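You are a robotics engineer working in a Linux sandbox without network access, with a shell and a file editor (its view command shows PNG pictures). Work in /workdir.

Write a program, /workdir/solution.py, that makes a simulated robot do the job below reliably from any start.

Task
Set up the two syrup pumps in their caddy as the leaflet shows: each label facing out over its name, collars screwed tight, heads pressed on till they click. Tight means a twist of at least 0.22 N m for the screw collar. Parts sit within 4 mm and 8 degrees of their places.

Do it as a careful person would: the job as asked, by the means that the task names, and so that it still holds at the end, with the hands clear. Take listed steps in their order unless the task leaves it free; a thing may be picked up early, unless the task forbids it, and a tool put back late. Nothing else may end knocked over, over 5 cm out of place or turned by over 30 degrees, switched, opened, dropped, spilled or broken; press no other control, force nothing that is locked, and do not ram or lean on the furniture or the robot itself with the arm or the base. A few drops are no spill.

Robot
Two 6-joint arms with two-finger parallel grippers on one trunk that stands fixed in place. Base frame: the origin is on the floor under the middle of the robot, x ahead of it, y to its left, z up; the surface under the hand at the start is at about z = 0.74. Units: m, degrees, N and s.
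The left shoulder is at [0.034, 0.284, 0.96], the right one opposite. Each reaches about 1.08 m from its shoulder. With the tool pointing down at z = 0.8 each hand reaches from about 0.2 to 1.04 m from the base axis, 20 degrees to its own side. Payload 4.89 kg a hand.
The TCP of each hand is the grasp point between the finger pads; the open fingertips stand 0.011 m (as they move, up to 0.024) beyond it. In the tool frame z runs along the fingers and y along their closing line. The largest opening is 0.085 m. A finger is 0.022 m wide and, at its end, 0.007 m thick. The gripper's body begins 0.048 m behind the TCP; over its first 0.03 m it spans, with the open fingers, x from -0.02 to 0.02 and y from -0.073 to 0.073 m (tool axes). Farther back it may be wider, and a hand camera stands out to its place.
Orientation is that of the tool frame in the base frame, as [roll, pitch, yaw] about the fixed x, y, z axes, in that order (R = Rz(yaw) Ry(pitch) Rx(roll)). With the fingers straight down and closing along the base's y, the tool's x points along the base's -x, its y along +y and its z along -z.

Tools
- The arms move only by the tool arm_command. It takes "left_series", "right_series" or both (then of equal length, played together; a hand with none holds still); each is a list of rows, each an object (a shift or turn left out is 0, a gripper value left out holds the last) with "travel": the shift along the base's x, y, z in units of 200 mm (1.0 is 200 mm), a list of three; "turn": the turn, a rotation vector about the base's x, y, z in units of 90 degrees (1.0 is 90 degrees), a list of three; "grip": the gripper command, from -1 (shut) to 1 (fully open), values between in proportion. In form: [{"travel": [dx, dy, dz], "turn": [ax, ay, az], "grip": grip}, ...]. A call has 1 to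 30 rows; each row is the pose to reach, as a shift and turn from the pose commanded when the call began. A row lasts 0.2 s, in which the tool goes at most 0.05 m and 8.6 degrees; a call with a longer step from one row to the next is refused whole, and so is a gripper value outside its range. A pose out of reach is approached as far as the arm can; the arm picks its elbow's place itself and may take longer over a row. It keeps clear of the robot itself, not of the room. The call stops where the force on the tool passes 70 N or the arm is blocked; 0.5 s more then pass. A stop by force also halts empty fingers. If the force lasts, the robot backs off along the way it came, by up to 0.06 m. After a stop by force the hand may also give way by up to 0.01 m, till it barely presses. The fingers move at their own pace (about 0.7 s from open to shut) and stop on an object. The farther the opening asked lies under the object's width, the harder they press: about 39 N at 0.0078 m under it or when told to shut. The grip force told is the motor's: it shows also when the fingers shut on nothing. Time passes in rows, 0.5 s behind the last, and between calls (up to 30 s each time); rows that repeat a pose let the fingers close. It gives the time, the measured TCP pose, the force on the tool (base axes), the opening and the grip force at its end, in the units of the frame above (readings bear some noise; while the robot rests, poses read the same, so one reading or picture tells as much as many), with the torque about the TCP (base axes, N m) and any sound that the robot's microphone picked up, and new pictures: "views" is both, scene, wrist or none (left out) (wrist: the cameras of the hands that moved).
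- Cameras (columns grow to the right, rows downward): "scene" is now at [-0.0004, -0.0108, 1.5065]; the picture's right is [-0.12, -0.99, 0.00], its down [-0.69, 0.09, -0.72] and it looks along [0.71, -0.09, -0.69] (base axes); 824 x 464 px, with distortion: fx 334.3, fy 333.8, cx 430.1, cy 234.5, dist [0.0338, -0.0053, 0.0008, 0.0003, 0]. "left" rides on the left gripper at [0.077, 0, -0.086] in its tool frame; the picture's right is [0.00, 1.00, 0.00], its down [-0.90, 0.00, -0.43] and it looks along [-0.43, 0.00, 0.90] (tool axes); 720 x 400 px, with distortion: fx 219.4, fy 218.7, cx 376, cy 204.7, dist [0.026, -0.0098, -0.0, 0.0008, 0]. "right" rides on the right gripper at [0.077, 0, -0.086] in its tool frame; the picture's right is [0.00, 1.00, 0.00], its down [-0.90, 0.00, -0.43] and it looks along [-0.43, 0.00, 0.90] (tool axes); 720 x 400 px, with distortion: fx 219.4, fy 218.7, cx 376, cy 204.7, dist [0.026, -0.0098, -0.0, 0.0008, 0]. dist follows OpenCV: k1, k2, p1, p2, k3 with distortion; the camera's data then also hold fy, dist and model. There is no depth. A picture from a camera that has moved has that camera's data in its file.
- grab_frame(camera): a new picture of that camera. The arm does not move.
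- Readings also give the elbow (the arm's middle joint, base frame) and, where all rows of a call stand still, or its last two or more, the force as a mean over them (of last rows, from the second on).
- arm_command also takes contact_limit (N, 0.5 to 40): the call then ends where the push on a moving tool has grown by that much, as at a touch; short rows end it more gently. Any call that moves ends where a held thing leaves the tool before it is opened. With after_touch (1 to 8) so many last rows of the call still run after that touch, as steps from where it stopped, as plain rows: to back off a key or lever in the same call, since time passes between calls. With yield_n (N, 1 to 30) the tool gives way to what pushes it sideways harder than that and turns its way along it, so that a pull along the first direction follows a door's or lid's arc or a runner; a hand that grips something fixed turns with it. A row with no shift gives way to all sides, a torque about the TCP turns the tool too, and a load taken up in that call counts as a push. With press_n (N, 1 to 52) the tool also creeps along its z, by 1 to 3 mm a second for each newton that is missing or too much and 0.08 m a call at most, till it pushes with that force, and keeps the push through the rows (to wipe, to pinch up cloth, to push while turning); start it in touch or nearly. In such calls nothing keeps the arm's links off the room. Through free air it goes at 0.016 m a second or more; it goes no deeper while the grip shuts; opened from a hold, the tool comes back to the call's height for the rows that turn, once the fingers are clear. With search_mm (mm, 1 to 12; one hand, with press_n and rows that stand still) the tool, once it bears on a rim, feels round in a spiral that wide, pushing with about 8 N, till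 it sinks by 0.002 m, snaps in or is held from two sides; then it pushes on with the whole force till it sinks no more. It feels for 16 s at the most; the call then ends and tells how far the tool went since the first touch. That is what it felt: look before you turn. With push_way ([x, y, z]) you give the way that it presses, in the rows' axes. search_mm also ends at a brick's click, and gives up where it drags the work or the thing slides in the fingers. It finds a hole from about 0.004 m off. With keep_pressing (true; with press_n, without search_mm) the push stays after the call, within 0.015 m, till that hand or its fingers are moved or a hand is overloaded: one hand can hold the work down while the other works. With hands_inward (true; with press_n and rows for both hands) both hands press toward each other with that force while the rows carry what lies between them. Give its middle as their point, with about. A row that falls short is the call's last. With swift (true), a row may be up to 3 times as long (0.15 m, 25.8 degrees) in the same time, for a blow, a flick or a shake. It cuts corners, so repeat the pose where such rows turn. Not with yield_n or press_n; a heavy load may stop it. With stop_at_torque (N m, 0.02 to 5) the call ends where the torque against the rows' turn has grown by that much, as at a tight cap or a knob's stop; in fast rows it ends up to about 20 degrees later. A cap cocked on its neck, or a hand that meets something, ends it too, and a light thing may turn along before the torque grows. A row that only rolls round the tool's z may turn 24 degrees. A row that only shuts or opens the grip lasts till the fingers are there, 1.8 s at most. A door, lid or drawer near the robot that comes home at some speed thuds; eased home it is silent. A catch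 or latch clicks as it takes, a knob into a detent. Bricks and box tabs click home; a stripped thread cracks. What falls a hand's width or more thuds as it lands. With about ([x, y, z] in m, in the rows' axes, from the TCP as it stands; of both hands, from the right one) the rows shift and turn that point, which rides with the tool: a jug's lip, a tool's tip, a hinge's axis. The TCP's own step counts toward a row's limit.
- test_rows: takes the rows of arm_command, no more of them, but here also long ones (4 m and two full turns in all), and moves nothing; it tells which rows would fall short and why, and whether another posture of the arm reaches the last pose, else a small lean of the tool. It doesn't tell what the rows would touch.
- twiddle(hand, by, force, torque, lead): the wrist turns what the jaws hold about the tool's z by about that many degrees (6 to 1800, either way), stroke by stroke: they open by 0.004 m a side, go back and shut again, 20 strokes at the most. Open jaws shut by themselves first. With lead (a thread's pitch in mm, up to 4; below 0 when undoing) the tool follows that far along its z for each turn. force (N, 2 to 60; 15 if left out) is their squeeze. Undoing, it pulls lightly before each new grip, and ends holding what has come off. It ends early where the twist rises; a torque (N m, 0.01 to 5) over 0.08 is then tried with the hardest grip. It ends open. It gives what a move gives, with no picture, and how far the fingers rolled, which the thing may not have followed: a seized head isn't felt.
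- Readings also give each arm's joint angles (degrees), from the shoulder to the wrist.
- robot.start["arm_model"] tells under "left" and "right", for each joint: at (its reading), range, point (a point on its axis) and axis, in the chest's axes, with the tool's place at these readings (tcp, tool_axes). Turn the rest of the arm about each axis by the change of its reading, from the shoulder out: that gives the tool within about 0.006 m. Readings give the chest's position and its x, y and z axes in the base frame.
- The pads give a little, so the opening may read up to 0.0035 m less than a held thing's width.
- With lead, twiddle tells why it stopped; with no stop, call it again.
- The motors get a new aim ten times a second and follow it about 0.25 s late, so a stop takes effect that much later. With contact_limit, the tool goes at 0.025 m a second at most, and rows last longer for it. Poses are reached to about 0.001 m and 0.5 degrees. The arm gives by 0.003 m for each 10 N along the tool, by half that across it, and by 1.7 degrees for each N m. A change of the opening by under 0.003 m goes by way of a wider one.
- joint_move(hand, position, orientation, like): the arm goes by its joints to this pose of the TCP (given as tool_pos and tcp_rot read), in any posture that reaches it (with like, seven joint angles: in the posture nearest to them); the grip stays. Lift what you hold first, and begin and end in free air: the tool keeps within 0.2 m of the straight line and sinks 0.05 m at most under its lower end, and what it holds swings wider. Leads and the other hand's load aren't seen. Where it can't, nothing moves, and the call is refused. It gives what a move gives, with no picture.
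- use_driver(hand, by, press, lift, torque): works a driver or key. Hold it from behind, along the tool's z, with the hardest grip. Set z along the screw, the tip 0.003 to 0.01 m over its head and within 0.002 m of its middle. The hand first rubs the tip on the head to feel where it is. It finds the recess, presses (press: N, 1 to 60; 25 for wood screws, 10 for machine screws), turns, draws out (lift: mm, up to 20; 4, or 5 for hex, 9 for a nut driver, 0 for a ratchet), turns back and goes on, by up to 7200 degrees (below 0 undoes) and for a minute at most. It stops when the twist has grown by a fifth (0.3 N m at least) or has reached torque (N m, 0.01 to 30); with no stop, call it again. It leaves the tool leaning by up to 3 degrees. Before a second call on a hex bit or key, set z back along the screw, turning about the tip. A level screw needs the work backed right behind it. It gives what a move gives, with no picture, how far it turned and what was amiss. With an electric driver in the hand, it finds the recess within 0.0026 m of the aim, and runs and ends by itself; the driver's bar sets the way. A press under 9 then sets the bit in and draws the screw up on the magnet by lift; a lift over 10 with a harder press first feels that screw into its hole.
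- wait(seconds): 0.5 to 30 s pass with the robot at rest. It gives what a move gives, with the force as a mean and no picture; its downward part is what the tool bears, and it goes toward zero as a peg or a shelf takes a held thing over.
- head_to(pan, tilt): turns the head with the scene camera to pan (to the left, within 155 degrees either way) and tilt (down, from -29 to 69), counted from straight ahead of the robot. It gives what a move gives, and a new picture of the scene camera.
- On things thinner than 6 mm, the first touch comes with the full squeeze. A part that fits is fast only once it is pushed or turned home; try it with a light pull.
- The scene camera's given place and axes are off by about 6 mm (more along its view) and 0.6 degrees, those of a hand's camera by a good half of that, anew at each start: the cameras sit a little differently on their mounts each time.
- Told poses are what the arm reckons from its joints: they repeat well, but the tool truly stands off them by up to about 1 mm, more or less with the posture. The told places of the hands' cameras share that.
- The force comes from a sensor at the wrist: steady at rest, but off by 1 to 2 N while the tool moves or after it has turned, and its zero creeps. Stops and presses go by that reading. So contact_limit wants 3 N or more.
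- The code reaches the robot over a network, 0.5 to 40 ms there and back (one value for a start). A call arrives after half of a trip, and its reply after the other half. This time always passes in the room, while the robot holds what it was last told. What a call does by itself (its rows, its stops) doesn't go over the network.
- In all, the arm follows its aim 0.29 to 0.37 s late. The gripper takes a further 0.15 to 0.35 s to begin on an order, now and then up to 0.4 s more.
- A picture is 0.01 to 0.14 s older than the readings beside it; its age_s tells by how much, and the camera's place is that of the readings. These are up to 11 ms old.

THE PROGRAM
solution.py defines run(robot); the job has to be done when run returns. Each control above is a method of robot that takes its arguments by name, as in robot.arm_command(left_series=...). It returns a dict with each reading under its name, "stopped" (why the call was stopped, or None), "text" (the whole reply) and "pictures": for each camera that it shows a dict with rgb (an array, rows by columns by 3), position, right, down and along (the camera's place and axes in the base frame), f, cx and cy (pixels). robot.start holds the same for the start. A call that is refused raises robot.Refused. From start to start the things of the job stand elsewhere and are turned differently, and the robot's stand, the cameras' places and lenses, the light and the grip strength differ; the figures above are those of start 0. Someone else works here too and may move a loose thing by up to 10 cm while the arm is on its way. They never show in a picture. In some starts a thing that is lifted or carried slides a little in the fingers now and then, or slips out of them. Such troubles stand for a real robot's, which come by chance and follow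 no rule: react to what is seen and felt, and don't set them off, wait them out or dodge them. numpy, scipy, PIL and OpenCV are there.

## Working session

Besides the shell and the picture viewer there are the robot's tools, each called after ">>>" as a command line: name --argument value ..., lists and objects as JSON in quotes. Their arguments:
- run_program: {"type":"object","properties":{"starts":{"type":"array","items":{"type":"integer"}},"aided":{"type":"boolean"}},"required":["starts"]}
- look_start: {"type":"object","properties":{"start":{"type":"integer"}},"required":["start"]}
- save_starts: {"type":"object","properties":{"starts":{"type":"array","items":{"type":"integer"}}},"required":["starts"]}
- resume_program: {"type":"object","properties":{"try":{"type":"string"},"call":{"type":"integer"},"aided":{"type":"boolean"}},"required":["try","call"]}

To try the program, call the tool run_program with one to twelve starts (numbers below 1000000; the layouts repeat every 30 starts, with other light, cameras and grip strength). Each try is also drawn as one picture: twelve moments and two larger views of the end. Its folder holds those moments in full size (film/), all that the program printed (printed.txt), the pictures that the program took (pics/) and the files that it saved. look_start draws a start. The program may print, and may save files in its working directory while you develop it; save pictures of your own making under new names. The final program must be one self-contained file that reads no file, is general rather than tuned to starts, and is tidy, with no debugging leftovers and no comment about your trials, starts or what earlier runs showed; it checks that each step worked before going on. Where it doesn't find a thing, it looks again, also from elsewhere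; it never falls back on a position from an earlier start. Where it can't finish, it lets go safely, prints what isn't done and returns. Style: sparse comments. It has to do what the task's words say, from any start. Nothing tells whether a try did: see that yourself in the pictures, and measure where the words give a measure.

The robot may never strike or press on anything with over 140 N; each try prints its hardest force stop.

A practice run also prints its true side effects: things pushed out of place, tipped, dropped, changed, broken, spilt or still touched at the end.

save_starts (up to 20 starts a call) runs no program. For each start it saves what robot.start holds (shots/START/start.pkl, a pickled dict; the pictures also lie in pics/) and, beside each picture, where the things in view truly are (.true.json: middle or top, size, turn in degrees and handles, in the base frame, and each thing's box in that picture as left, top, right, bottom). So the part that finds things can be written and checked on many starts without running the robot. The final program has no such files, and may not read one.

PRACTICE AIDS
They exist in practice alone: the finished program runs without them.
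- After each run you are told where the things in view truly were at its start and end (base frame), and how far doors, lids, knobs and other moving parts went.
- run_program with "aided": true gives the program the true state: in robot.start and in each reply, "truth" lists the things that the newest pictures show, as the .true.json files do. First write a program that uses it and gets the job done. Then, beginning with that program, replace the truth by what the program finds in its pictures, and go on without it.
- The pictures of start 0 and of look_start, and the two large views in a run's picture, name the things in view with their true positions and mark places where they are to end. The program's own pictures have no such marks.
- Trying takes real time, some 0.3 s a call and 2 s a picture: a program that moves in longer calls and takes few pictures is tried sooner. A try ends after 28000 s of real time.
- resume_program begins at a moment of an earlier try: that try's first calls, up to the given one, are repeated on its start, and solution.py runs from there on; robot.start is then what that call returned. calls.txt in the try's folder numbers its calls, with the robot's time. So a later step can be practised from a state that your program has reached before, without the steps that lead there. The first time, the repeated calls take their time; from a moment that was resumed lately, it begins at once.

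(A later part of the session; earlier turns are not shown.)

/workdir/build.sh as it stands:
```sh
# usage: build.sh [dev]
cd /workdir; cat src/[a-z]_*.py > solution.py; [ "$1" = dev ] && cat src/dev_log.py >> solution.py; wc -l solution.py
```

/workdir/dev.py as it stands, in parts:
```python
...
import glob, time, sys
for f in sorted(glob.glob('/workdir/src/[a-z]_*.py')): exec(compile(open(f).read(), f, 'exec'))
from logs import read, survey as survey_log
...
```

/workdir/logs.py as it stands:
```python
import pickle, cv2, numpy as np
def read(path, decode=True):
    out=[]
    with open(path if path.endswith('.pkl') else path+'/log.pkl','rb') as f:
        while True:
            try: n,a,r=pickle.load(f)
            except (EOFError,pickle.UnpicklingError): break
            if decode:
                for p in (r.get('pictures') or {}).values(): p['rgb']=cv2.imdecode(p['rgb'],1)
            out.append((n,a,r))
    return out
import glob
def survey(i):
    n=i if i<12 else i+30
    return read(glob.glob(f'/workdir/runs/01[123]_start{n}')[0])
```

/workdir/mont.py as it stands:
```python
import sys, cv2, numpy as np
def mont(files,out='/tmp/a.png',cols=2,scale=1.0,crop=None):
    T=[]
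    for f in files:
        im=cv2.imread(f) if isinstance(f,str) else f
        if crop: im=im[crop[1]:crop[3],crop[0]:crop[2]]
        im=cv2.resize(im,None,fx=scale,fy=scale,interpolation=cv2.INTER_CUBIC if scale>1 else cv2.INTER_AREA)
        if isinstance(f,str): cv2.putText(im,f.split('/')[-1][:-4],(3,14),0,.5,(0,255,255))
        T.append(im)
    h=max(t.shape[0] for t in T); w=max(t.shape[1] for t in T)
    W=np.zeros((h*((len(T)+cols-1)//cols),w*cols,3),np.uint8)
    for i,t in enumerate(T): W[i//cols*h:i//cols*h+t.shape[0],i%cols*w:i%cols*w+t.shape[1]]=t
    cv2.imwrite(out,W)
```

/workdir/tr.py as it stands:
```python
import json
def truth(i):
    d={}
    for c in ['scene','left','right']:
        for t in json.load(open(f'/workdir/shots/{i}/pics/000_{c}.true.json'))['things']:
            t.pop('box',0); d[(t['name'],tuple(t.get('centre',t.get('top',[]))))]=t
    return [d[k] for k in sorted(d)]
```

```bash
cd /workdir; export OMP_NUM_THREADS=1 OPENBLAS_NUM_THREADS=1; mkdir -p /tmp/o; sed 's#/workdir/src/#/workdir/old/src_024/#' dev.py > /tmp/o/dev.py; cp sim.py /tmp/o/; PYTHONPATH=/workdir timeout 400 python /tmp/o/sim.py 4 8 9 17 | sed 's/^\(...\).* col:[^ ]* \(hea.*\)/\1 \2/'; grep -i "UNR\|not done\|trouble\|Error" /tmp/s2.txt; grep -n "def solve_arm" -A32 src/*.py | cut -d- -f3- | tail -16
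```

```text
15 DRAG44/-25 cad:l0.3/15 cat:l1.5 lim:r0.6/15 DOWN0 lim:l0.3/15 man:r0.8/30 bar:l1.4/120 DOWN85 bar:r0.3/45 bar:l1.7/120 DOWN85 bar:r0.5/45 plu:l0.4/15 col:l1.1/15 col:l0.6 col:r1.1/15 UNREACH:settle hea:l0.5/30 hea:r0.4/15 397s cpu20
        q3 = np.arccos(((end ** 2).sum(1) - UPPER_ARM ** 2 - FOREARM ** 2) / (2 * UPPER_ARM * FOREARM))
        q2 = (np.arctan2((end * out).sum(1), end[:, 2])
              - np.arctan2(FOREARM * np.sin(q3), UPPER_ARM + FOREARM * np.cos(q3)))
        q5 = np.arccos((tool_z * across).sum(1))
        q6 = np.arctan2(-(np.cross(tool_z, link) * tool_x).sum(1), -(link * tool_x).sum(1))
        joints = np.degrees(np.stack([q1, q2, q3, q2 + q3 - pitch, q5, q6], 1))
        folded = joints[:, 4] > 110 + joints[:, 3]  # the hand would meet the forearm
        joints[folded | ~((joints >= JOINT_LOW) & (joints <= JOINT_HIGH)).all(1)] = np.nan
    elbow = UPPER_ARM * (out * np.sin(q2)[:, None] + Z * np.cos(q2)[:, None])
    corners = np.stack([wrist, wrist - WRIST * link, end, elbow], 1)
    return joints, (corners + MOUNT) * flip


def fingertip(opening):
    """How far the fingertips stand beyond the TCP."""
    return np.sqrt(0.0571 ** 2 - (opening / 2 - 0.005) ** 2) - 0.032mkdir: cannot create directory ‘/tmp/o’: File exists
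bash: /tmp/o/dev.py: Not a directory
cp: cannot stat '/tmp/o/': Not a directory
python3.13: can't open file '/tmp/o/sim.py': [Errno 20] Not a directory
```

```bash
cd /workdir; export OMP_NUM_THREADS=1 OPENBLAS_NUM_THREADS=1; D=$(mktemp -d); sed 's#/workdir/src/#/workdir/old/src_024/#' dev.py > $D/dev.py; cp sim.py $D/; PYTHONPATH=/workdir timeout 400 python $D/sim.py 4 8 9 15 17 | sed 's/^\(...\).* \(col:[^ ]* .*hea.*\)/\1 \2/'; grep -n "JOINT_LOW" src/*.py | head -2; wc -l solution.py
```

```text
src/a_geometry.py:110:JOINT_LOW = np.array([-70, -40, 12, -45, 15, -170])
src/a_geometry.py:143:        joints[folded | ~((joints >= JOINT_LOW) & (joints <= JOINT_HIGH)).all(1)] = np.nan
1945 solution.pyTraceback (most recent call last):
  File "/tmp/tmp.zqd4WwZwTb/sim.py", line 2, in <module>
    from dev import *
  File "/tmp/tmp.zqd4WwZwTb/dev.py", line 3, in <module>
    for f in sorted(glob.glob('/workdir/old/src_024/[a-z]_*.py')): exec(compile(open(f).read(), f, 'exec'))
                                                                   ~~~~^^^^^^^^^^^^^^^^^^^^^^^^^^^^^^^^^^^^
  File "/workdir/old/src_024/a_geometry.py", line 8, in <module>
    import cv2
ModuleNotFoundError: No module named 'cv2'
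```

```bash
cd /workdir; export OMP_NUM_THREADS=1 OPENBLAS_NUM_THREADS=1; D=$(mktemp -d); sed 's#/workdir/src/#/workdir/old/src_024/#' dev.py > $D/dev.py; cp sim.py $D/; PYTHONPATH=$PYTHONPATH:/workdir timeout 400 python $D/sim.py 4 8 9 15 17 | sed 's/^\(...\).* \(col:[^ ]* .*hea.*\)/\1 \2/'; bash build.sh; diff solution.py old/final_a.py | wc -l
```

```text
 4  col:l0.2 hea:l0.1 hea:r0.6/30 352s cpu19
 8  col:l1.1/15 hea:r0.4/15 hea:r0.4 DOWN0 hea:l0.3/15 307s cpu10
 9  col:r0.3 hea:l0.4/15 hea:r0.6/15 353s cpu32
15  col:r1.1/15 UNREACH:settle hea:l0.5/30 hea:r0.4/15 397s cpu26
17  col:r0.2 hea:r0.1 hea:r5.0/30 DOWN0 hea:r0.3 338s cpu21
1945 solution.py
5
```

>>> run_program --starts '[270,272,274,276,278,279,280,284,285,287,290,294]'

```text
start 270: the program ran to its end; ended at 863 s after 399 calls; force stops 0; side effects: none; picture: runs/028_start270/film.png
truly, at the start (base frame, m): syrup caddy middle [0.853, -0.049, 0.762], turned -78.0 degrees; drip catcher middle [0.734, -0.336, 0.748], turned -3.0 degrees; lime syrup bottle middle [0.992, -0.167, 0.806], turned 23.0 degrees; pump barrel middle [0.809, 0.098, 0.753], turned -25.0 degrees; pump plunger middle [0.732, 0.15, 0.792], turned -78.0 degrees; mango syrup bottle middle [0.739, -0.437, 0.806], turned -13.0 degrees; pump barrel middle [0.645, -0.098, 0.75], turned -153.0 degrees; pump plunger middle [0.672, 0.136, 0.792], turned -78.0 degrees; screw collar middle [0.979, -0.342, 0.756], turned -91.0 degrees; pump head middle [0.672, -0.001, 0.752], turned 107.0 degrees; screw collar middle [0.791, -0.194, 0.756], turned 99.0 degrees; pump head middle [0.85, -0.258, 0.752], turned 175.0 degrees; drying stand middle [0.763, 0.156, 0.803], turned -78.0 degrees; coffee press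 middle [0.705, -0.525, 0.757], turned -90.0 degrees; red tape gun middle [0.824, 0.369, 0.769], turned 10.0 degrees
truly, at the end (base frame, m): syrup caddy middle [0.832, -0.032, 0.762], turned -77.0 degrees; drip catcher middle [0.803, -0.038, 0.756], turned -77.0 degrees; lime syrup bottle middle [0.851, 0.024, 0.814], turned -82.0 degrees; pump barrel middle [0.852, 0.024, 0.829], turned 36.0 degrees; pump plunger middle [0.874, -0.074, 0.886], turned -86.0 degrees; mango syrup bottle middle [0.874, -0.074, 0.814], turned -83.0 degrees; pump barrel middle [0.873, -0.074, 0.829], turned 139.0 degrees; pump plunger middle [0.852, 0.024, 0.886], turned -86.0 degrees; screw collar middle [0.874, -0.074, 0.883], turned -111.0 degrees; pump head middle [0.851, -0.078, 0.932], turned -80.0 degrees; screw collar middle [0.851, 0.024, 0.883], turned 95.0 degrees; pump head middle [0.829, 0.02, 0.932], turned -79.0 degrees
truly, parts that move: brown carton right bottom flap turns from 90 (shut) to 0 (open) degrees: -0 at the start, -0 to -0 on the way, -0 at the end; brown carton back bottom flap turns from 90 (shut) to 0 (open) degrees: 0 at the start, 0 to 0 on the way, 0 at the end; brown carton right wall turns from 90 (shut) to 0 (open) degrees: 2 at the start, 2 to 2 on the way, 2 at the end; brown carton back top flap turns from 90 (shut) to 0 (open) degrees: 0 at the start, 0 to 0 on the way, 0 at the end; brown carton right top flap turns from 90 (shut) to 0 (open) degrees: -0 at the start, -0 to -0 on the way, -0 at the end
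the catcher slipped out of the fingers

start 272: the program ran to its end; ended at 881 s after 385 calls; force stops 0; side effects: none; picture: runs/028_start272/film.png
truly, at the start (base frame, m): syrup caddy middle [0.837, -0.023, 0.762], turned 38.0 degrees; drip catcher middle [0.623, -0.038, 0.748], turned -83.0 degrees; lime syrup bottle middle [0.85, -0.23, 0.806], turned -11.0 degrees; pump barrel middle [0.61, 0.096, 0.761], turned 171.0 degrees; pump plunger middle [0.71, 0.189, 0.792], turned -86.0 degrees; mango syrup bottle middle [0.84, -0.375, 0.806], turned -175.0 degrees; pump barrel middle [0.537, 0.127, 0.75], turned -15.0 degrees; pump plunger middle [0.648, 0.185, 0.792], turned -86.0 degrees; screw collar middle [0.681, -0.18, 0.756], turned 120.0 degrees; pump head middle [0.943, -0.297, 0.752], turned -179.0 degrees; screw collar middle [0.647, -0.316, 0.756], turned -78.0 degrees; pump head middle [0.572, -0.302, 0.752], turned 145.0 degrees; drying stand middle [0.741, 0.192, 0.803], turned -86.0 degrees; red tape gun middle [0.724, 0.369, 0.769], turned 10.0 degrees; coffee press middle [0.605, -0.525, 0.757], turned -90.0 degrees; blue brewing cup middle [0.72, -0.525, 0.77], turned -90.0 degrees
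truly, at the end (base frame, m): syrup caddy middle [0.837, -0.023, 0.762], turned 38.0 degrees; drip catcher middle [0.855, -0.046, 0.756], turned -142.0 degrees; lime syrup bottle middle [0.778, -0.029, 0.814], turned 32.0 degrees; pump barrel middle [0.858, 0.031, 0.829], turned 29.0 degrees; pump plunger middle [0.858, 0.032, 0.886], turned -86.0 degrees; mango syrup bottle middle [0.857, 0.032, 0.814], turned 32.0 degrees; pump barrel middle [0.778, -0.029, 0.829], turned 26.0 degrees; pump plunger middle [0.778, -0.029, 0.886], turned -87.0 degrees; screw collar middle [0.778, -0.029, 0.883], turned 108.0 degrees; pump head middle [0.871, 0.012, 0.931], turned 35.0 degrees; screw collar middle [0.857, 0.032, 0.883], turned -98.0 degrees; pump head middle [0.792, -0.048, 0.932], turned 36.0 degrees; brown carton back bottom flap middle [0.606, 0.6, 0.751], turned to 0.0 degrees (shut 90.0, open 0.0); coffee press middle [0.605, -0.525, 0.757], turned -90.0 degrees; red filter lid middle [0.61, -0.62, 0.753], turned -90.0 degrees; brown carton right bottom flap middle [0.61, 0.57, 0.744], turned to -0.0 degrees (shut 90.0, open 0.0)
truly, parts that move: brown carton back bottom flap turns from 90 (shut) to 0 (open) degrees: 0 at the start, 0 to 0 on the way, 0 at the end; brown carton right bottom flap turns from 90 (shut) to 0 (open) degrees: -0 at the start, -0 to -0 on the way, -0 at the end; brown carton front bottom flap turns from 90 (shut) to 0 (open) degrees: 0 at the start, 0 to 0 on the way, 0 at the end; brown carton back top flap turns from 90 (shut) to 0 (open) degrees: 0 at the start, 0 to 0 on the way, 0 at the end; brown carton right wall turns from 90 (shut) to 0 (open) degrees: 2 at the start, 2 to 2 on the way, 2 at the end; brown carton right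 top flap turns from 90 (shut) to 0 (open) degrees: -0 at the start, -0 to -0 on the way, -0 at the end

start 274: the program ran to its end; ended at 863 s after 380 calls; force stops 0; side effects: none; picture: runs/028_start274/film.png
truly, at the start (base frame, m): syrup caddy middle [0.881, 0.033, 0.762], turned 86.0 degrees; drip catcher middle [0.652, 0.019, 0.748], turned 84.0 degrees; lime syrup bottle middle [0.642, -0.256, 0.806], turned 97.0 degrees; pump barrel middle [0.936, 0.293, 0.75], turned -123.0 degrees; pump plunger middle [0.725, 0.293, 0.792], turned -91.0 degrees; mango syrup bottle middle [0.865, -0.201, 0.806], turned -118.0 degrees; pump barrel middle [0.636, 0.221, 0.75], turned -61.0 degrees; pump plunger middle [0.663, 0.294, 0.792], turned -91.0 degrees; screw collar middle [0.723, -0.234, 0.756], turned 85.0 degrees; pump head middle [0.752, -0.156, 0.752], turned -114.0 degrees; screw collar middle [0.974, -0.28, 0.756], turned -128.0 degrees; pump head middle [0.647, -0.16, 0.752], turned 121.0 degrees; drying stand middle [0.756, 0.292, 0.803], turned -91.0 degrees; red tape gun middle [0.774, 0.469, 0.769], turned 10.0 degrees; coffee press middle [0.655, -0.425, 0.757], turned -90.0 degrees
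truly, at the end (base frame, m): syrup caddy middle [0.849, 0.06, 0.762], turned 86.0 degrees; drip catcher middle [0.88, 0.058, 0.756], turned 87.0 degrees; lime syrup bottle middle [0.815, 0.012, 0.814], turned 81.0 degrees; pump barrel middle [0.821, 0.111, 0.829], turned -27.0 degrees; pump plunger middle [0.815, 0.012, 0.886], turned -29.0 degrees; mango syrup bottle middle [0.822, 0.111, 0.814], turned 81.0 degrees; pump barrel middle [0.815, 0.012, 0.829], turned -10.0 degrees; pump plunger middle [0.822, 0.111, 0.886], turned -101.0 degrees; screw collar middle [0.815, 0.012, 0.883], turned 4.0 degrees; pump head middle [0.845, 0.108, 0.933], turned 83.0 degrees; screw collar middle [0.822, 0.111, 0.883], turned -145.0 degrees; pump head middle [0.838, 0.01, 0.933], turned 84.0 degrees; red filter lid middle [0.66, -0.52, 0.753], turned -90.0 degrees; gold filter saucer middle [0.675, -0.629, 0.751], turned -82.0 degrees; brown carton right bottom flap middle [0.66, 0.67, 0.744], turned to -0.0 degrees (shut 90.0, open 0.0); brown carton back bottom flap middle [0.656, 0.7, 0.751], turned to 0.0 degrees (shut 90.0, open 0.0)
truly, parts that move: brown carton right bottom flap turns from 90 (shut) to 0 (open) degrees: -0 at the start, -0 to -0 on the way, -0 at the end; brown carton back bottom flap turns from 90 (shut) to 0 (open) degrees: 0 at the start, 0 to 0 on the way, 0 at the end; brown carton right top flap turns from 90 (shut) to 0 (open) degrees: -0 at the start, -0 to -0 on the way, -0 at the end; brown carton right wall turns from 90 (shut) to 0 (open) degrees: 2 at the start, 2 to 2 on the way, 2 at the end; brown carton back top flap turns from 90 (shut) to 0 (open) degrees: 0 at the start, 0 to 0 on the way, 0 at the end
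the caddy does not show where it should be

start 276: the program ran to its end; ended at 739 s after 341 calls; force stops 0; side effects: none; picture: runs/028_start276/film.png
truly, at the start (base frame, m): syrup caddy middle [0.803, -0.085, 0.762], turned -62.0 degrees; drip catcher middle [0.645, -0.302, 0.748], turned -134.0 degrees; lime syrup bottle middle [0.787, -0.362, 0.806], turned -108.0 degrees; pump barrel middle [0.561, -0.137, 0.75], turned 125.0 degrees; pump plunger middle [0.707, 0.119, 0.792], turned -72.0 degrees; mango syrup bottle middle [0.795, -0.455, 0.806], turned -57.0 degrees; pump barrel middle [0.71, 0.22, 0.75], turned -112.0 degrees; pump plunger middle [0.648, 0.1, 0.792], turned -72.0 degrees; screw collar middle [0.51, -0.313, 0.756], turned -99.0 degrees; pump head middle [0.518, -0.42, 0.752], turned -156.0 degrees; screw collar middle [0.862, -0.307, 0.756], turned -90.0 degrees; pump head middle [0.639, -0.432, 0.752], turned 10.0 degrees; drying stand middle [0.736, 0.129, 0.803], turned -72.0 degrees; red tape gun middle [0.674, 0.319, 0.769], turned 10.0 degrees; coffee press middle [0.555, -0.575, 0.757], turned -90.0 degrees; blue brewing cup middle [0.67, -0.575, 0.77], turned -90.0 degrees
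truly, at the end (base frame, m): syrup caddy middle [0.803, -0.085, 0.762], turned -62.0 degrees; drip catcher middle [0.779, -0.1, 0.756], turned -62.0 degrees; lime syrup bottle middle [0.807, -0.027, 0.814], turned -67.0 degrees; pump barrel middle [0.807, -0.026, 0.829], turned 123.0 degrees; pump plunger middle [0.854, -0.115, 0.886], turned -82.0 degrees; mango syrup bottle middle [0.854, -0.115, 0.814], turned -67.0 degrees; pump barrel middle [0.854, -0.114, 0.829], turned 68.0 degrees; pump plunger middle [0.806, -0.026, 0.886], turned -85.0 degrees; screw collar middle [0.854, -0.115, 0.883], turned -112.0 degrees; pump head middle [0.785, -0.036, 0.932], turned -64.0 degrees; screw collar middle [0.807, -0.027, 0.883], turned -106.0 degrees; pump head middle [0.833, -0.125, 0.932], turned -64.0 degrees; brown carton back bottom flap middle [0.556, 0.55, 0.751], turned to 0.0 degrees (shut 90.0, open 0.0); coffee press middle [0.555, -0.575, 0.757], turned -90.0 degrees; brown carton right bottom flap middle [0.56, 0.52, 0.744], turned to -0.0 degrees (shut 90.0, open 0.0); red filter lid middle [0.56, -0.67, 0.753], turned -90.0 degrees
truly, parts that move: brown carton back bottom flap turns from 90 (shut) to 0 (open) degrees: 0 at the start, 0 to 0 on the way, 0 at the end; brown carton right bottom flap turns from 90 (shut) to 0 (open) degrees: -0 at the start, -0 to -0 on the way, -0 at the end; brown carton front bottom flap turns from 90 (shut) to 0 (open) degrees: 0 at the start, 0 to 0 on the way, 0 at the end; brown carton right wall turns from 90 (shut) to 0 (open) degrees: 2 at the start, 2 to 2 on the way, 2 at the end; brown carton right top flap turns from 90 (shut) to 0 (open) degrees: -0 at the start, -0 to -0 on the way, -0 at the end; brown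 carton back top flap turns from 90 (shut) to 0 (open) degrees: 0 at the start, 0 to 0 on the way, 0 at the end

start 278: the program ran to its end; ended at 850 s after 378 calls; force stops 0; side effects: none; picture: runs/028_start278/film.png
truly, at the start (base frame, m): syrup caddy middle [0.863, 0.071, 0.762], turned 1.0 degrees; drip catcher middle [0.651, 0.139, 0.748], turned -3.0 degrees; lime syrup bottle middle [0.713, -0.088, 0.806], turned 9.0 degrees; pump barrel middle [0.608, 0.263, 0.75], turned 171.0 degrees; pump plunger middle [0.77, 0.289, 0.792], turned -90.0 degrees; mango syrup bottle middle [0.889, -0.232, 0.806], turned 58.0 degrees; pump barrel middle [0.856, 0.404, 0.75], turned -63.0 degrees; pump plunger middle [0.708, 0.289, 0.792], turned -90.0 degrees; screw collar middle [0.715, -0.231, 0.756], turned 162.0 degrees; pump head middle [0.794, -0.204, 0.752], turned 153.0 degrees; screw collar middle [0.627, -0.176, 0.756], turned -54.0 degrees; pump head middle [0.882, -0.132, 0.752], turned -160.0 degrees; drying stand middle [0.801, 0.289, 0.803], turned -90.0 degrees; red tape gun middle [0.818, 0.545, 0.769], turned 4.0 degrees; coffee press middle [0.655, -0.375, 0.757], turned -90.0 degrees; blue brewing cup middle [0.77, -0.375, 0.77], turned -90.0 degrees
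truly, at the end (base frame, m): syrup caddy middle [0.863, 0.071, 0.762], turned 1.0 degrees; drip catcher middle [0.864, 0.041, 0.756], turned 1.0 degrees; lime syrup bottle middle [0.812, 0.101, 0.814], turned -5.0 degrees; pump barrel middle [0.812, 0.101, 0.829], turned -172.0 degrees; pump plunger middle [0.912, 0.102, 0.886], turned -98.0 degrees; mango syrup bottle middle [0.912, 0.103, 0.814], turned -5.0 degrees; pump barrel middle [0.912, 0.102, 0.829], turned -38.0 degrees; pump plunger middle [0.813, 0.101, 0.886], turned -97.0 degrees; screw collar middle [0.912, 0.103, 0.883], turned 145.0 degrees; pump head middle [0.812, 0.078, 0.932], turned -2.0 degrees; screw collar middle [0.812, 0.101, 0.883], turned -69.0 degrees; pump head middle [0.912, 0.079, 0.932], turned -1.0 degrees; gold filter saucer middle [0.675, -0.579, 0.751], turned -82.0 degrees; red filter lid middle [0.66, -0.47, 0.753], turned -90.0 degrees; blue filter saucer middle [0.669, -0.693, 0.751], turned -75.0 degrees
truly, parts that move: brown carton right wall turns from 90 (shut) to 0 (open) degrees: 2 at the start, 2 to 2 on the way, 2 at the end; brown carton back bottom flap turns from 90 (shut) to 0 (open) degrees: 0 at the start, 0 to 0 on the way, 0 at the end; brown carton right bottom flap turns from 90 (shut) to 0 (open) degrees: -0 at the start, -0 to -0 on the way, -0 at the end; brown carton right top flap turns from 90 (shut) to 0 (open) degrees: -0 at the start, -0 to -0 on the way, -0 at the end; brown carton back top flap turns from 90 (shut) to 0 (open) degrees: 0 at the start, 0 to 0 on the way, 0 at the end
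the mango slipped out of the fingers
stopped in row 2 (right hand): the held thing left the tool; the commanded pose is now the measured one
the barrel slipped out of the fingers
stopped in row 2 (left hand): the held thing left the tool; the commanded pose is now the measured one

start 279: the program ran to its end; ended at 897 s after 379 calls; force stops 0; side effects: none; picture: runs/028_start279/film.png
truly, at the start (base frame, m): syrup caddy middle [0.839, -0.03, 0.762], turned -90.0 degrees; drip catcher middle [0.669, 0.049, 0.748], turned -26.0 degrees; lime syrup bottle middle [0.927, -0.195, 0.806], turned 174.0 degrees; pump barrel middle [0.823, 0.259, 0.753], turned 155.0 degrees; pump plunger middle [0.764, 0.19, 0.792], turned -90.0 degrees; mango syrup bottle middle [0.801, -0.208, 0.806], turned 136.0 degrees; pump barrel middle [0.98, 0.114, 0.75], turned 45.0 degrees; pump plunger middle [0.702, 0.19, 0.792], turned -90.0 degrees; screw collar middle [0.949, 0.048, 0.756], turned 14.0 degrees; pump head middle [0.617, -0.39, 0.752], turned 16.0 degrees; screw collar middle [0.691, -0.094, 0.756], turned 130.0 degrees; pump head middle [0.692, -0.175, 0.752], turned 86.0 degrees; drying stand middle [0.795, 0.19, 0.803], turned -90.0 degrees; coffee press middle [0.655, -0.475, 0.757], turned -90.0 degrees; red tape gun middle [0.774, 0.419, 0.769], turned 10.0 degrees; blue brewing cup middle [0.77, -0.475, 0.77], turned -90.0 degrees
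truly, at the end (base frame, m): syrup caddy middle [0.839, -0.03, 0.762], turned -90.0 degrees; drip catcher middle [0.809, -0.03, 0.756], turned -90.0 degrees; lime syrup bottle middle [0.87, 0.02, 0.814], turned -95.0 degrees; pump barrel middle [0.87, 0.02, 0.829], turned 96.0 degrees; pump plunger middle [0.87, 0.02, 0.886], turned -80.0 degrees; mango syrup bottle middle [0.87, -0.08, 0.814], turned -95.0 degrees; pump barrel middle [0.87, -0.08, 0.829], turned -51.0 degrees; pump plunger middle [0.87, -0.079, 0.886], turned -99.0 degrees; screw collar middle [0.87, -0.08, 0.883], turned 24.0 degrees; pump head middle [0.847, -0.078, 0.932], turned -93.0 degrees; screw collar middle [0.87, 0.02, 0.883], turned 116.0 degrees; pump head middle [0.847, 0.021, 0.933], turned -93.0 degrees; red filter lid middle [0.66, -0.57, 0.753], turned -90.0 degrees; brown carton back bottom flap middle [0.656, 0.65, 0.751], turned to 0.0 degrees (shut 90.0, open 0.0); brown carton right bottom flap middle [0.66, 0.62, 0.744], turned to -0.0 degrees (shut 90.0, open 0.0); coffee press middle [0.655, -0.475, 0.757], turned -90.0 degrees
truly, parts that move: brown carton back bottom flap turns from 90 (shut) to 0 (open) degrees: 0 at the start, 0 to 0 on the way, 0 at the end; brown carton right bottom flap turns from 90 (shut) to 0 (open) degrees: -0 at the start, -0 to -0 on the way, -0 at the end; brown carton back top flap turns from 90 (shut) to 0 (open) degrees: 0 at the start, 0 to 0 on the way, 0 at the end; brown carton right wall turns from 90 (shut) to 0 (open) degrees: 2 at the start, 2 to 2 on the way, 2 at the end; brown carton right top flap turns from 90 (shut) to 0 (open) degrees: -0 at the start, -0 to -0 on the way, -0 at the end
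the left hand has no clear way
the head can't be brought there as it is held

start 280: the program ran to its end; ended at 795 s after 358 calls; force stops 0; side effects: none; picture: runs/028_start280/film.png
truly, at the start (base frame, m): syrup caddy middle [0.82, -0.049, 0.762], turned 29.0 degrees; drip catcher middle [0.613, -0.096, 0.748], turned -116.0 degrees; lime syrup bottle middle [0.7, -0.262, 0.806], turned -20.0 degrees; pump barrel middle [0.925, 0.246, 0.75], turned -27.0 degrees; pump plunger middle [0.69, 0.201, 0.792], turned -84.0 degrees; mango syrup bottle middle [0.932, -0.233, 0.806], turned -161.0 degrees; pump barrel middle [0.592, 0.229, 0.75], turned 162.0 degrees; pump plunger middle [0.628, 0.194, 0.792], turned -84.0 degrees; screw collar middle [0.692, -0.365, 0.756], turned 34.0 degrees; pump head middle [0.578, 0.059, 0.752], turned -162.0 degrees; screw collar middle [0.781, -0.206, 0.756], turned -100.0 degrees; pump head middle [0.594, -0.283, 0.752], turned 103.0 degrees; red tape gun middle [0.724, 0.419, 0.769], turned 10.0 degrees; drying stand middle [0.721, 0.204, 0.803], turned -84.0 degrees; brown carton right wall middle [0.7, 0.62, 0.744], turned to 2.0 degrees (shut 90.0, open 0.0); brown carton right bottom flap middle [0.61, 0.62, 0.744], turned to -0.0 degrees (shut 90.0, open 0.0)
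truly, at the end (base frame, m): syrup caddy middle [0.82, -0.049, 0.762], turned 29.0 degrees; drip catcher middle [0.836, -0.074, 0.756], turned -151.0 degrees; lime syrup bottle middle [0.762, -0.046, 0.814], turned 24.0 degrees; pump barrel middle [0.762, -0.046, 0.829], turned -21.0 degrees; pump plunger middle [0.849, 0.002, 0.886], turned -94.0 degrees; mango syrup bottle middle [0.849, 0.003, 0.814], turned 24.0 degrees; pump barrel middle [0.849, 0.002, 0.829], turned 18.0 degrees; pump plunger middle [0.762, -0.046, 0.886], turned -94.0 degrees; screw collar middle [0.762, -0.046, 0.883], turned 19.0 degrees; pump head middle [0.86, -0.018, 0.932], turned 27.0 degrees; screw collar middle [0.849, 0.003, 0.883], turned -120.0 degrees; pump head middle [0.772, -0.066, 0.933], turned 27.0 degrees; red filter lid middle [0.61, -0.57, 0.753], turned -90.0 degrees; brown carton back bottom flap middle [0.606, 0.65, 0.751], turned to 0.0 degrees (shut 90.0, open 0.0); coffee press middle [0.605, -0.475, 0.757], turned -90.0 degrees; gold filter saucer middle [0.625, -0.679, 0.751], turned -82.0 degrees
truly, parts that move: brown carton right wall turns from 90 (shut) to 0 (open) degrees: 2 at the start, 2 to 2 on the way, 2 at the end; brown carton right bottom flap turns from 90 (shut) to 0 (open) degrees: -0 at the start, -0 to -0 on the way, -0 at the end; brown carton back bottom flap turns from 90 (shut) to 0 (open) degrees: 0 at the start, 0 to 0 on the way, 0 at the end; brown carton back top flap turns from 90 (shut) to 0 (open) degrees: 0 at the start, 0 to 0 on the way, 0 at the end; brown carton right top flap turns from 90 (shut) to 0 (open) degrees: -0 at the start, -0 to -0 on the way, -0 at the end

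start 284: the program ran to its end; ended at 973 s after 497 calls; force stops 0; side effects: none; picture: runs/028_start284/film.png
truly, at the start (base frame, m): syrup caddy middle [0.833, -0.106, 0.762], turned -9.0 degrees; drip catcher middle [0.628, -0.01, 0.748], turned -83.0 degrees; lime syrup bottle middle [0.762, -0.259, 0.806], turned 80.0 degrees; pump barrel middle [0.674, 0.251, 0.75], turned -97.0 degrees; pump plunger middle [0.696, 0.16, 0.792], turned -82.0 degrees; mango syrup bottle middle [0.851, -0.293, 0.806], turned -58.0 degrees; pump barrel middle [0.906, 0.081, 0.75], turned 90.0 degrees; pump plunger middle [0.635, 0.152, 0.792], turned -82.0 degrees; screw collar middle [0.601, -0.134, 0.756], turned -139.0 degrees; pump head middle [0.589, -0.218, 0.752], turned 76.0 degrees; screw collar middle [0.674, -0.264, 0.756], turned -128.0 degrees; pump head middle [0.538, -0.004, 0.752], turned 164.0 degrees; drying stand middle [0.727, 0.165, 0.803], turned -82.0 degrees; coffee press middle [0.605, -0.475, 0.757], turned -90.0 degrees; blue brewing cup middle [0.72, -0.475, 0.77], turned -90.0 degrees; coffee glass middle [0.84, -0.475, 0.783], turned -90.0 degrees
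truly, at the end (base frame, m): syrup caddy middle [0.833, -0.106, 0.762], turned -9.0 degrees; drip catcher middle [0.829, -0.135, 0.756], turned -9.0 degrees; lime syrup bottle middle [0.789, -0.067, 0.814], turned -14.0 degrees; pump barrel middle [0.79, -0.067, 0.829], turned -173.0 degrees; pump plunger middle [0.789, -0.066, 0.886], turned -85.0 degrees; mango syrup bottle middle [0.887, -0.083, 0.814], turned -14.0 degrees; pump barrel middle [0.887, -0.083, 0.829], turned 25.0 degrees; screw collar middle [0.887, -0.083, 0.883], turned -149.0 degrees; pump head middle [0.784, -0.089, 0.933], turned -12.0 degrees; screw collar middle [0.789, -0.067, 0.883], turned -140.0 degrees; pump head middle [0.883, -0.106, 0.932], turned -12.0 degrees; red filter lid middle [0.61, -0.57, 0.753], turned -90.0 degrees; brown carton back bottom flap middle [0.606, 0.65, 0.751], turned to 0.0 degrees (shut 90.0, open 0.0); brown carton right bottom flap middle [0.61, 0.62, 0.744], turned to -0.0 degrees (shut 90.0, open 0.0); coffee press middle [0.605, -0.475, 0.757], turned -90.0 degrees; gold filter saucer middle [0.625, -0.679, 0.751], turned -82.0 degrees
truly, parts that move: brown carton back bottom flap turns from 90 (shut) to 0 (open) degrees: 0 at the start, 0 to 0 on the way, 0 at the end; brown carton right bottom flap turns from 90 (shut) to 0 (open) degrees: -0 at the start, -0 to -0 on the way, -0 at the end; brown carton back top flap turns from 90 (shut) to 0 (open) degrees: 0 at the start, 0 to 0 on the way, 0 at the end; brown carton right top flap turns from 90 (shut) to 0 (open) degrees: -0 at the start, -0 to -0 on the way, -0 at the end; brown carton right wall turns from 90 (shut) to 0 (open) degrees: 2 at the start, 2 to 2 on the way, 2 at the end

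start 285: the program ran to its end; ended at 838 s after 380 calls; force stops 0; side effects: none; picture: runs/028_start285/film.png
truly, at the start (base frame, m): syrup caddy middle [0.898, 0.081, 0.762], turned -75.0 degrees; drip catcher middle [0.725, 0.095, 0.748], turned 73.0 degrees; lime syrup bottle middle [0.967, -0.281, 0.806], turned 66.0 degrees; pump barrel middle [0.68, 0.331, 0.75], turned 100.0 degrees; pump plunger middle [0.764, 0.24, 0.792], turned -90.0 degrees; mango syrup bottle middle [0.955, -0.166, 0.806], turned 120.0 degrees; pump barrel middle [0.925, 0.308, 0.75], turned 14.0 degrees; pump plunger middle [0.702, 0.24, 0.792], turned -90.0 degrees; screw collar middle [0.629, -0.029, 0.756], turned 128.0 degrees; pump head middle [0.841, -0.171, 0.752], turned -65.0 degrees; screw collar middle [0.759, -0.176, 0.756], turned 5.0 degrees; pump head middle [0.767, -0.252, 0.752], turned -71.0 degrees; coffee press middle [0.655, -0.425, 0.757], turned -90.0 degrees; blue brewing cup middle [0.77, -0.425, 0.77], turned -90.0 degrees; drying stand middle [0.795, 0.24, 0.803], turned -90.0 degrees; red tape gun middle [0.774, 0.469, 0.769], turned 10.0 degrees
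truly, at the end (base frame, m): syrup caddy middle [0.856, 0.081, 0.762], turned -99.0 degrees; drip catcher middle [0.827, 0.086, 0.756], turned 81.0 degrees; lime syrup bottle middle [0.894, 0.126, 0.814], turned -104.0 degrees; pump barrel middle [0.894, 0.126, 0.829], turned 104.0 degrees; pump plunger middle [0.894, 0.126, 0.886], turned -93.0 degrees; mango syrup bottle middle [0.879, 0.027, 0.814], turned -104.0 degrees; pump barrel middle [0.879, 0.027, 0.829], turned 116.0 degrees; pump plunger middle [0.878, 0.027, 0.886], turned -91.0 degrees; screw collar middle [0.894, 0.126, 0.883], turned 116.0 degrees; pump head middle [0.855, 0.031, 0.932], turned -101.0 degrees; screw collar middle [0.879, 0.027, 0.883], turned -4.0 degrees; pump head middle [0.871, 0.131, 0.932], turned -102.0 degrees; red filter lid middle [0.66, -0.52, 0.753], turned -90.0 degrees; gold filter saucer middle [0.675, -0.629, 0.751], turned -82.0 degrees; brown carton right bottom flap middle [0.66, 0.67, 0.744], turned to -0.0 degrees (shut 90.0, open 0.0); brown carton back bottom flap middle [0.656, 0.7, 0.751], turned to 0.0 degrees (shut 90.0, open 0.0)
truly, parts that move: brown carton right bottom flap turns from 90 (shut) to 0 (open) degrees: -0 at the start, -0 to -0 on the way, -0 at the end; brown carton back bottom flap turns from 90 (shut) to 0 (open) degrees: 0 at the start, 0 to 0 on the way, 0 at the end; brown carton back top flap turns from 90 (shut) to 0 (open) degrees: 0 at the start, 0 to 0 on the way, 0 at the end; brown carton right top flap turns from 90 (shut) to 0 (open) degrees: -0 at the start, -0 to -0 on the way, -0 at the end; brown carton right wall turns from 90 (shut) to 0 (open) degrees: 2 at the start, 2 to 2 on the way, 2 at the end

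start 287: the program ran to its end; ended at 840 s after 378 calls; force stops 0; side effects: none; picture: runs/028_start287/film.png
truly, at the start (base frame, m): syrup caddy middle [0.891, -0.091, 0.762], turned 82.0 degrees; drip catcher middle [0.698, -0.023, 0.748], turned -141.0 degrees; lime syrup bottle middle [0.792, -0.389, 0.806], turned -85.0 degrees; pump barrel middle [0.789, 0.241, 0.753], turned -132.0 degrees; pump plunger middle [0.735, 0.188, 0.792], turned -76.0 degrees; mango syrup bottle middle [0.868, -0.296, 0.806], turned 78.0 degrees; pump barrel middle [0.781, 0.089, 0.75], turned 93.0 degrees; pump plunger middle [0.675, 0.174, 0.792], turned -76.0 degrees; screw collar middle [0.755, -0.244, 0.756], turned -73.0 degrees; pump head middle [1.076, -0.202, 0.752], turned 8.0 degrees; screw collar middle [0.677, -0.145, 0.756], turned -150.0 degrees; pump head middle [0.657, -0.34, 0.752], turned -111.0 degrees; drying stand middle [0.765, 0.196, 0.803], turned -76.0 degrees; coffee press middle [0.655, -0.475, 0.757], turned -90.0 degrees; blue brewing cup middle [0.77, -0.475, 0.77], turned -90.0 degrees; red tape gun middle [0.774, 0.419, 0.769], turned 10.0 degrees
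truly, at the end (base frame, m): syrup caddy middle [0.865, -0.092, 0.762], turned 82.0 degrees; drip catcher middle [0.895, -0.095, 0.756], turned -98.0 degrees; lime syrup bottle middle [0.828, -0.137, 0.814], turned 76.0 degrees; pump barrel middle [0.828, -0.136, 0.829], turned 117.0 degrees; pump plunger middle [0.842, -0.038, 0.886], turned -78.0 degrees; mango syrup bottle middle [0.842, -0.038, 0.814], turned 76.0 degrees; pump barrel middle [0.842, -0.038, 0.829], turned 137.0 degrees; screw collar middle [0.828, -0.137, 0.883], turned -88.0 degrees; pump head middle [0.865, -0.042, 0.933], turned 79.0 degrees; screw collar middle [0.842, -0.038, 0.883], turned -161.0 degrees; pump head middle [0.851, -0.141, 0.932], turned 79.0 degrees; red filter lid middle [0.66, -0.57, 0.753], turned -90.0 degrees; brown carton back bottom flap middle [0.656, 0.65, 0.751], turned to 0.0 degrees (shut 90.0, open 0.0); brown carton right bottom flap middle [0.66, 0.62, 0.744], turned to -0.0 degrees (shut 90.0, open 0.0); coffee press middle [0.655, -0.475, 0.757], turned -90.0 degrees; gold filter saucer middle [0.675, -0.679, 0.751], turned -82.0 degrees
truly, parts that move: brown carton back bottom flap turns from 90 (shut) to 0 (open) degrees: 0 at the start, 0 to 0 on the way, 0 at the end; brown carton right bottom flap turns from 90 (shut) to 0 (open) degrees: -0 at the start, -0 to -0 on the way, -0 at the end; brown carton back top flap turns from 90 (shut) to 0 (open) degrees: 0 at the start, 0 to 0 on the way, 0 at the end; brown carton right wall turns from 90 (shut) to 0 (open) degrees: 2 at the start, 2 to 2 on the way, 2 at the end; brown carton right top flap turns from 90 (shut) to 0 (open) degrees: -0 at the start, -0 to -0 on the way, -0 at the end

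start 290: the program ran to its end; ended at 942 s after 404 calls; force stops 0; side effects: none; picture: runs/028_start290/film.png
truly, at the start (base frame, m): syrup caddy middle [0.784, 0.016, 0.762], turned 172.0 degrees; drip catcher middle [0.61, 0.02, 0.748], turned -87.0 degrees; lime syrup bottle middle [0.619, -0.223, 0.806], turned 3.0 degrees; pump barrel middle [0.665, 0.296, 0.75], turned 96.0 degrees; pump plunger middle [0.714, 0.24, 0.792], turned -90.0 degrees; mango syrup bottle middle [0.908, -0.129, 0.806], turned 124.0 degrees; pump barrel middle [0.583, 0.176, 0.753], turned 133.0 degrees; pump plunger middle [0.652, 0.24, 0.792], turned -90.0 degrees; screw collar middle [0.663, 0.144, 0.756], turned 142.0 degrees; pump head middle [0.553, -0.134, 0.752], turned 153.0 degrees; screw collar middle [0.816, -0.226, 0.756], turned -84.0 degrees; pump head middle [0.679, -0.121, 0.752], turned -58.0 degrees; drying stand middle [0.745, 0.24, 0.803], turned -90.0 degrees; red tape gun middle [0.724, 0.469, 0.769], turned 10.0 degrees; coffee press middle [0.605, -0.425, 0.757], turned -90.0 degrees; blue brewing cup middle [0.72, -0.425, 0.77], turned -90.0 degrees
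truly, at the end (base frame, m): syrup caddy middle [0.785, 0.015, 0.762], turned 172.0 degrees; drip catcher middle [0.789, 0.046, 0.756], turned -8.0 degrees; lime syrup bottle middle [0.83, -0.022, 0.814], turned 167.0 degrees; pump barrel middle [0.83, -0.022, 0.829], turned -19.0 degrees; pump plunger middle [0.731, -0.008, 0.886], turned -99.0 degrees; mango syrup bottle middle [0.731, -0.008, 0.814], turned 166.0 degrees; pump barrel middle [0.731, -0.008, 0.829], turned 46.0 degrees; pump plunger middle [0.83, -0.022, 0.886], turned -89.0 degrees; screw collar middle [0.731, -0.008, 0.883], turned 97.0 degrees; pump head middle [0.834, 0.001, 0.932], turned 169.0 degrees; screw collar middle [0.83, -0.022, 0.883], turned -91.0 degrees; pump head middle [0.735, 0.015, 0.932], turned 169.0 degrees; red filter lid middle [0.61, -0.52, 0.753], turned -90.0 degrees; gold filter saucer middle [0.625, -0.629, 0.751], turned -82.0 degrees; brown carton right bottom flap middle [0.61, 0.67, 0.744], turned to -0.0 degrees (shut 90.0, open 0.0); brown carton back bottom flap middle [0.606, 0.7, 0.751], turned to 0.0 degrees (shut 90.0, open 0.0)
truly, parts that move: brown carton right bottom flap turns from 90 (shut) to 0 (open) degrees: -0 at the start, -0 to -0 on the way, -0 at the end; brown carton back bottom flap turns from 90 (shut) to 0 (open) degrees: 0 at the start, 0 to 0 on the way, 0 at the end; brown carton right wall turns from 90 (shut) to 0 (open) degrees: 2 at the start, 2 to 2 on the way, 2 at the end; brown carton right top flap turns from 90 (shut) to 0 (open) degrees: -0 at the start, -0 to -0 on the way, -0 at the end
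the collar slipped out of the fingers
the collar slipped out of the fingers

start 294: the program ran to its end; ended at 1002 s after 519 calls; force stops 0; side effects: none; picture: runs/028_start294/film.png
truly, at the start (base frame, m): syrup caddy middle [0.768, -0.073, 0.762], turned 55.0 degrees; drip catcher middle [0.578, -0.049, 0.748], turned -61.0 degrees; lime syrup bottle middle [0.755, -0.295, 0.806], turned -59.0 degrees; pump barrel middle [0.722, 0.068, 0.753], turned -71.0 degrees; pump plunger middle [0.718, 0.11, 0.792], turned -87.0 degrees; mango syrup bottle middle [0.856, -0.381, 0.806], turned -51.0 degrees; pump barrel middle [0.809, 0.211, 0.75], turned -93.0 degrees; pump plunger middle [0.656, 0.106, 0.792], turned -87.0 degrees; screw collar middle [0.842, -0.278, 0.756], turned -108.0 degrees; pump head middle [0.613, -0.235, 0.752], turned -92.0 degrees; screw collar middle [0.578, -0.316, 0.756], turned -68.0 degrees; pump head middle [0.693, -0.378, 0.752], turned 72.0 degrees; red tape gun middle [0.674, 0.369, 0.769], turned 10.0 degrees; coffee press middle [0.555, -0.525, 0.757], turned -90.0 degrees; blue brewing cup middle [0.67, -0.525, 0.77], turned -90.0 degrees; drying stand middle [0.749, 0.111, 0.803], turned -87.0 degrees
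truly, at the end (base frame, m): syrup caddy middle [0.768, -0.073, 0.762], turned 55.0 degrees; drip catcher middle [0.792, -0.091, 0.756], turned -126.0 degrees; lime syrup bottle middle [0.713, -0.096, 0.814], turned 49.0 degrees; pump barrel middle [0.772, -0.014, 0.829], turned 60.0 degrees; mango syrup bottle middle [0.772, -0.015, 0.814], turned 49.0 degrees; pump barrel middle [0.714, -0.096, 0.829], turned -148.0 degrees; pump plunger middle [0.714, -0.096, 0.886], turned -85.0 degrees; screw collar middle [0.772, -0.015, 0.883], turned -131.0 degrees; pump head middle [0.732, -0.11, 0.933], turned 52.0 degrees; screw collar middle [0.713, -0.096, 0.883], turned -95.0 degrees; pump head middle [0.79, -0.028, 0.933], turned 52.0 degrees; brown carton back bottom flap middle [0.556, 0.6, 0.751], turned to 0.0 degrees (shut 90.0, open 0.0); coffee press middle [0.555, -0.525, 0.757], turned -90.0 degrees; red filter lid middle [0.56, -0.62, 0.753], turned -90.0 degrees; brown carton right bottom flap middle [0.56, 0.57, 0.744], turned to -0.0 degrees (shut 90.0, open 0.0); gold filter saucer middle [0.575, -0.729, 0.751], turned -82.0 degrees
truly, parts that move: brown carton back bottom flap turns from 90 (shut) to 0 (open) degrees: 0 at the start, 0 to 0 on the way, 0 at the end; brown carton right bottom flap turns from 90 (shut) to 0 (open) degrees: -0 at the start, -0 to -0 on the way, -0 at the end; brown carton front bottom flap turns from 90 (shut) to 0 (open) degrees: 0 at the start, 0 to 0 on the way, 0 at the end; brown carton right wall turns from 90 (shut) to 0 (open) degrees: 2 at the start, 2 to 2 on the way, 2 at the end; brown carton right top flap turns from 90 (shut) to 0 (open) degrees: -0 at the start, -0 to -0 on the way, -0 at the end; brown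 carton back top flap turns from 90 (shut) to 0 (open) degrees: 0 at the start, 0 to 0 on the way, 0 at the end
```

```bash
cd /workdir; rm -f /tmp/a.png /tmp/b.png; python front.py 028 270,.832,-.032,-77 272,.837,-.023,38 274,.849,.06,86 276,.803,-.085,-62 278,.863,.071,1 279,.839,-.03,-90 280,.82,-.049,29 284,.833,-.106,-9 285,.856,.081,-99 287,.865,-.092,82 290,.785,.015,172 294,.768,-.073,55
python - <<'EOF'
import glob, cv2, numpy as np
rows=[]
for r in (284,287,294):
    files = sorted(glob.glob(f'runs/028_start{r}/pics/*_[lr]*.png'), key=lambda f:int(f.split('/')[-1].split('_')[0]))
    n=[int(f.split('/')[-1].split('_')[0]) for f in files]
    k=[i+1 for i,d in enumerate(np.diff(n)) if d>30][-1]
    ims=[]
    for f in (files[k],files[-1]):
        im=cv2.imread(f)[:300]; cv2.putText(im,f'{r} '+f.split('/')[-1],(3,14),0,0.5,(0,255,255),1); ims.append(im)
    rows.append(np.hstack(ims))
cv2.imwrite('/tmp/b.png',np.vstack(rows))
EOF
cmp solution.py runs/028_start294/solution.py && echo same; grep -l "not done" runs/02[568]_*/printed.txt; grep -c "slipped" runs/028_*/printed.txt | grep -v ":0"; grep -c "slipped" runs/02[56]_*/printed.txt | grep -v ":0"; awk 'length>120' solution.py | wc -l; grep -n "#" solution.py | grep -v "# -----" | cut -c1-170
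```

```text
same
runs/028_start270/printed.txt:1
runs/028_start278/printed.txt:2
runs/028_start290/printed.txt:2
runs/025_start217/printed.txt:3
runs/025_start226/printed.txt:1
runs/026_start230/printed.txt:2
runs/026_start240/printed.txt:2
runs/026_start258/printed.txt:2
0
142:        folded = joints[:, 4] > 110 + joints[:, 3]  # the hand would meet the forearm
190:        # For each bit of edge: its middle, its extent and the normals of the two faces that meet there.
249:# Glass and syrup show no edges that can be relied on.
330:# Straight stretches of the open hand's outline, in mm of the tool frame.
601:# How a thing can lie: its pose, the yaws to try, and the colours to look for, each at its height (mm).
620:# The share of its outline that a thing in plain sight usually shows.
657:        # Glare on the table is pale too, but wider than a part.
842:# For each part, in mm: how high over the foot of its bottle it comes to rest, how far it has then sunk in,
843:# how far off that height it may be felt, and how much farther it is screwed or pressed.
844:# Then the turns that leave it the same.
883:    # With its spout toward the camera, a head shows best how it lies in the fingers.
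886:# These serve only to put a part down elsewhere.
904:# The poses in which a part can be put down, the most useful first. A tipped head falls onto its foot.
1269:        # The pads centre and square the part along their closing line only.
1287:# Poses for an overview: x, y toward the hand's own side, yaw and outward lean.
1498:POCKET_PLAY = 5  # degrees by which a bottle turns along with its collar
1762:                return False  # its tube has gone down beside the neck
1764:                return False  # it has slid or swung in the fingers
```

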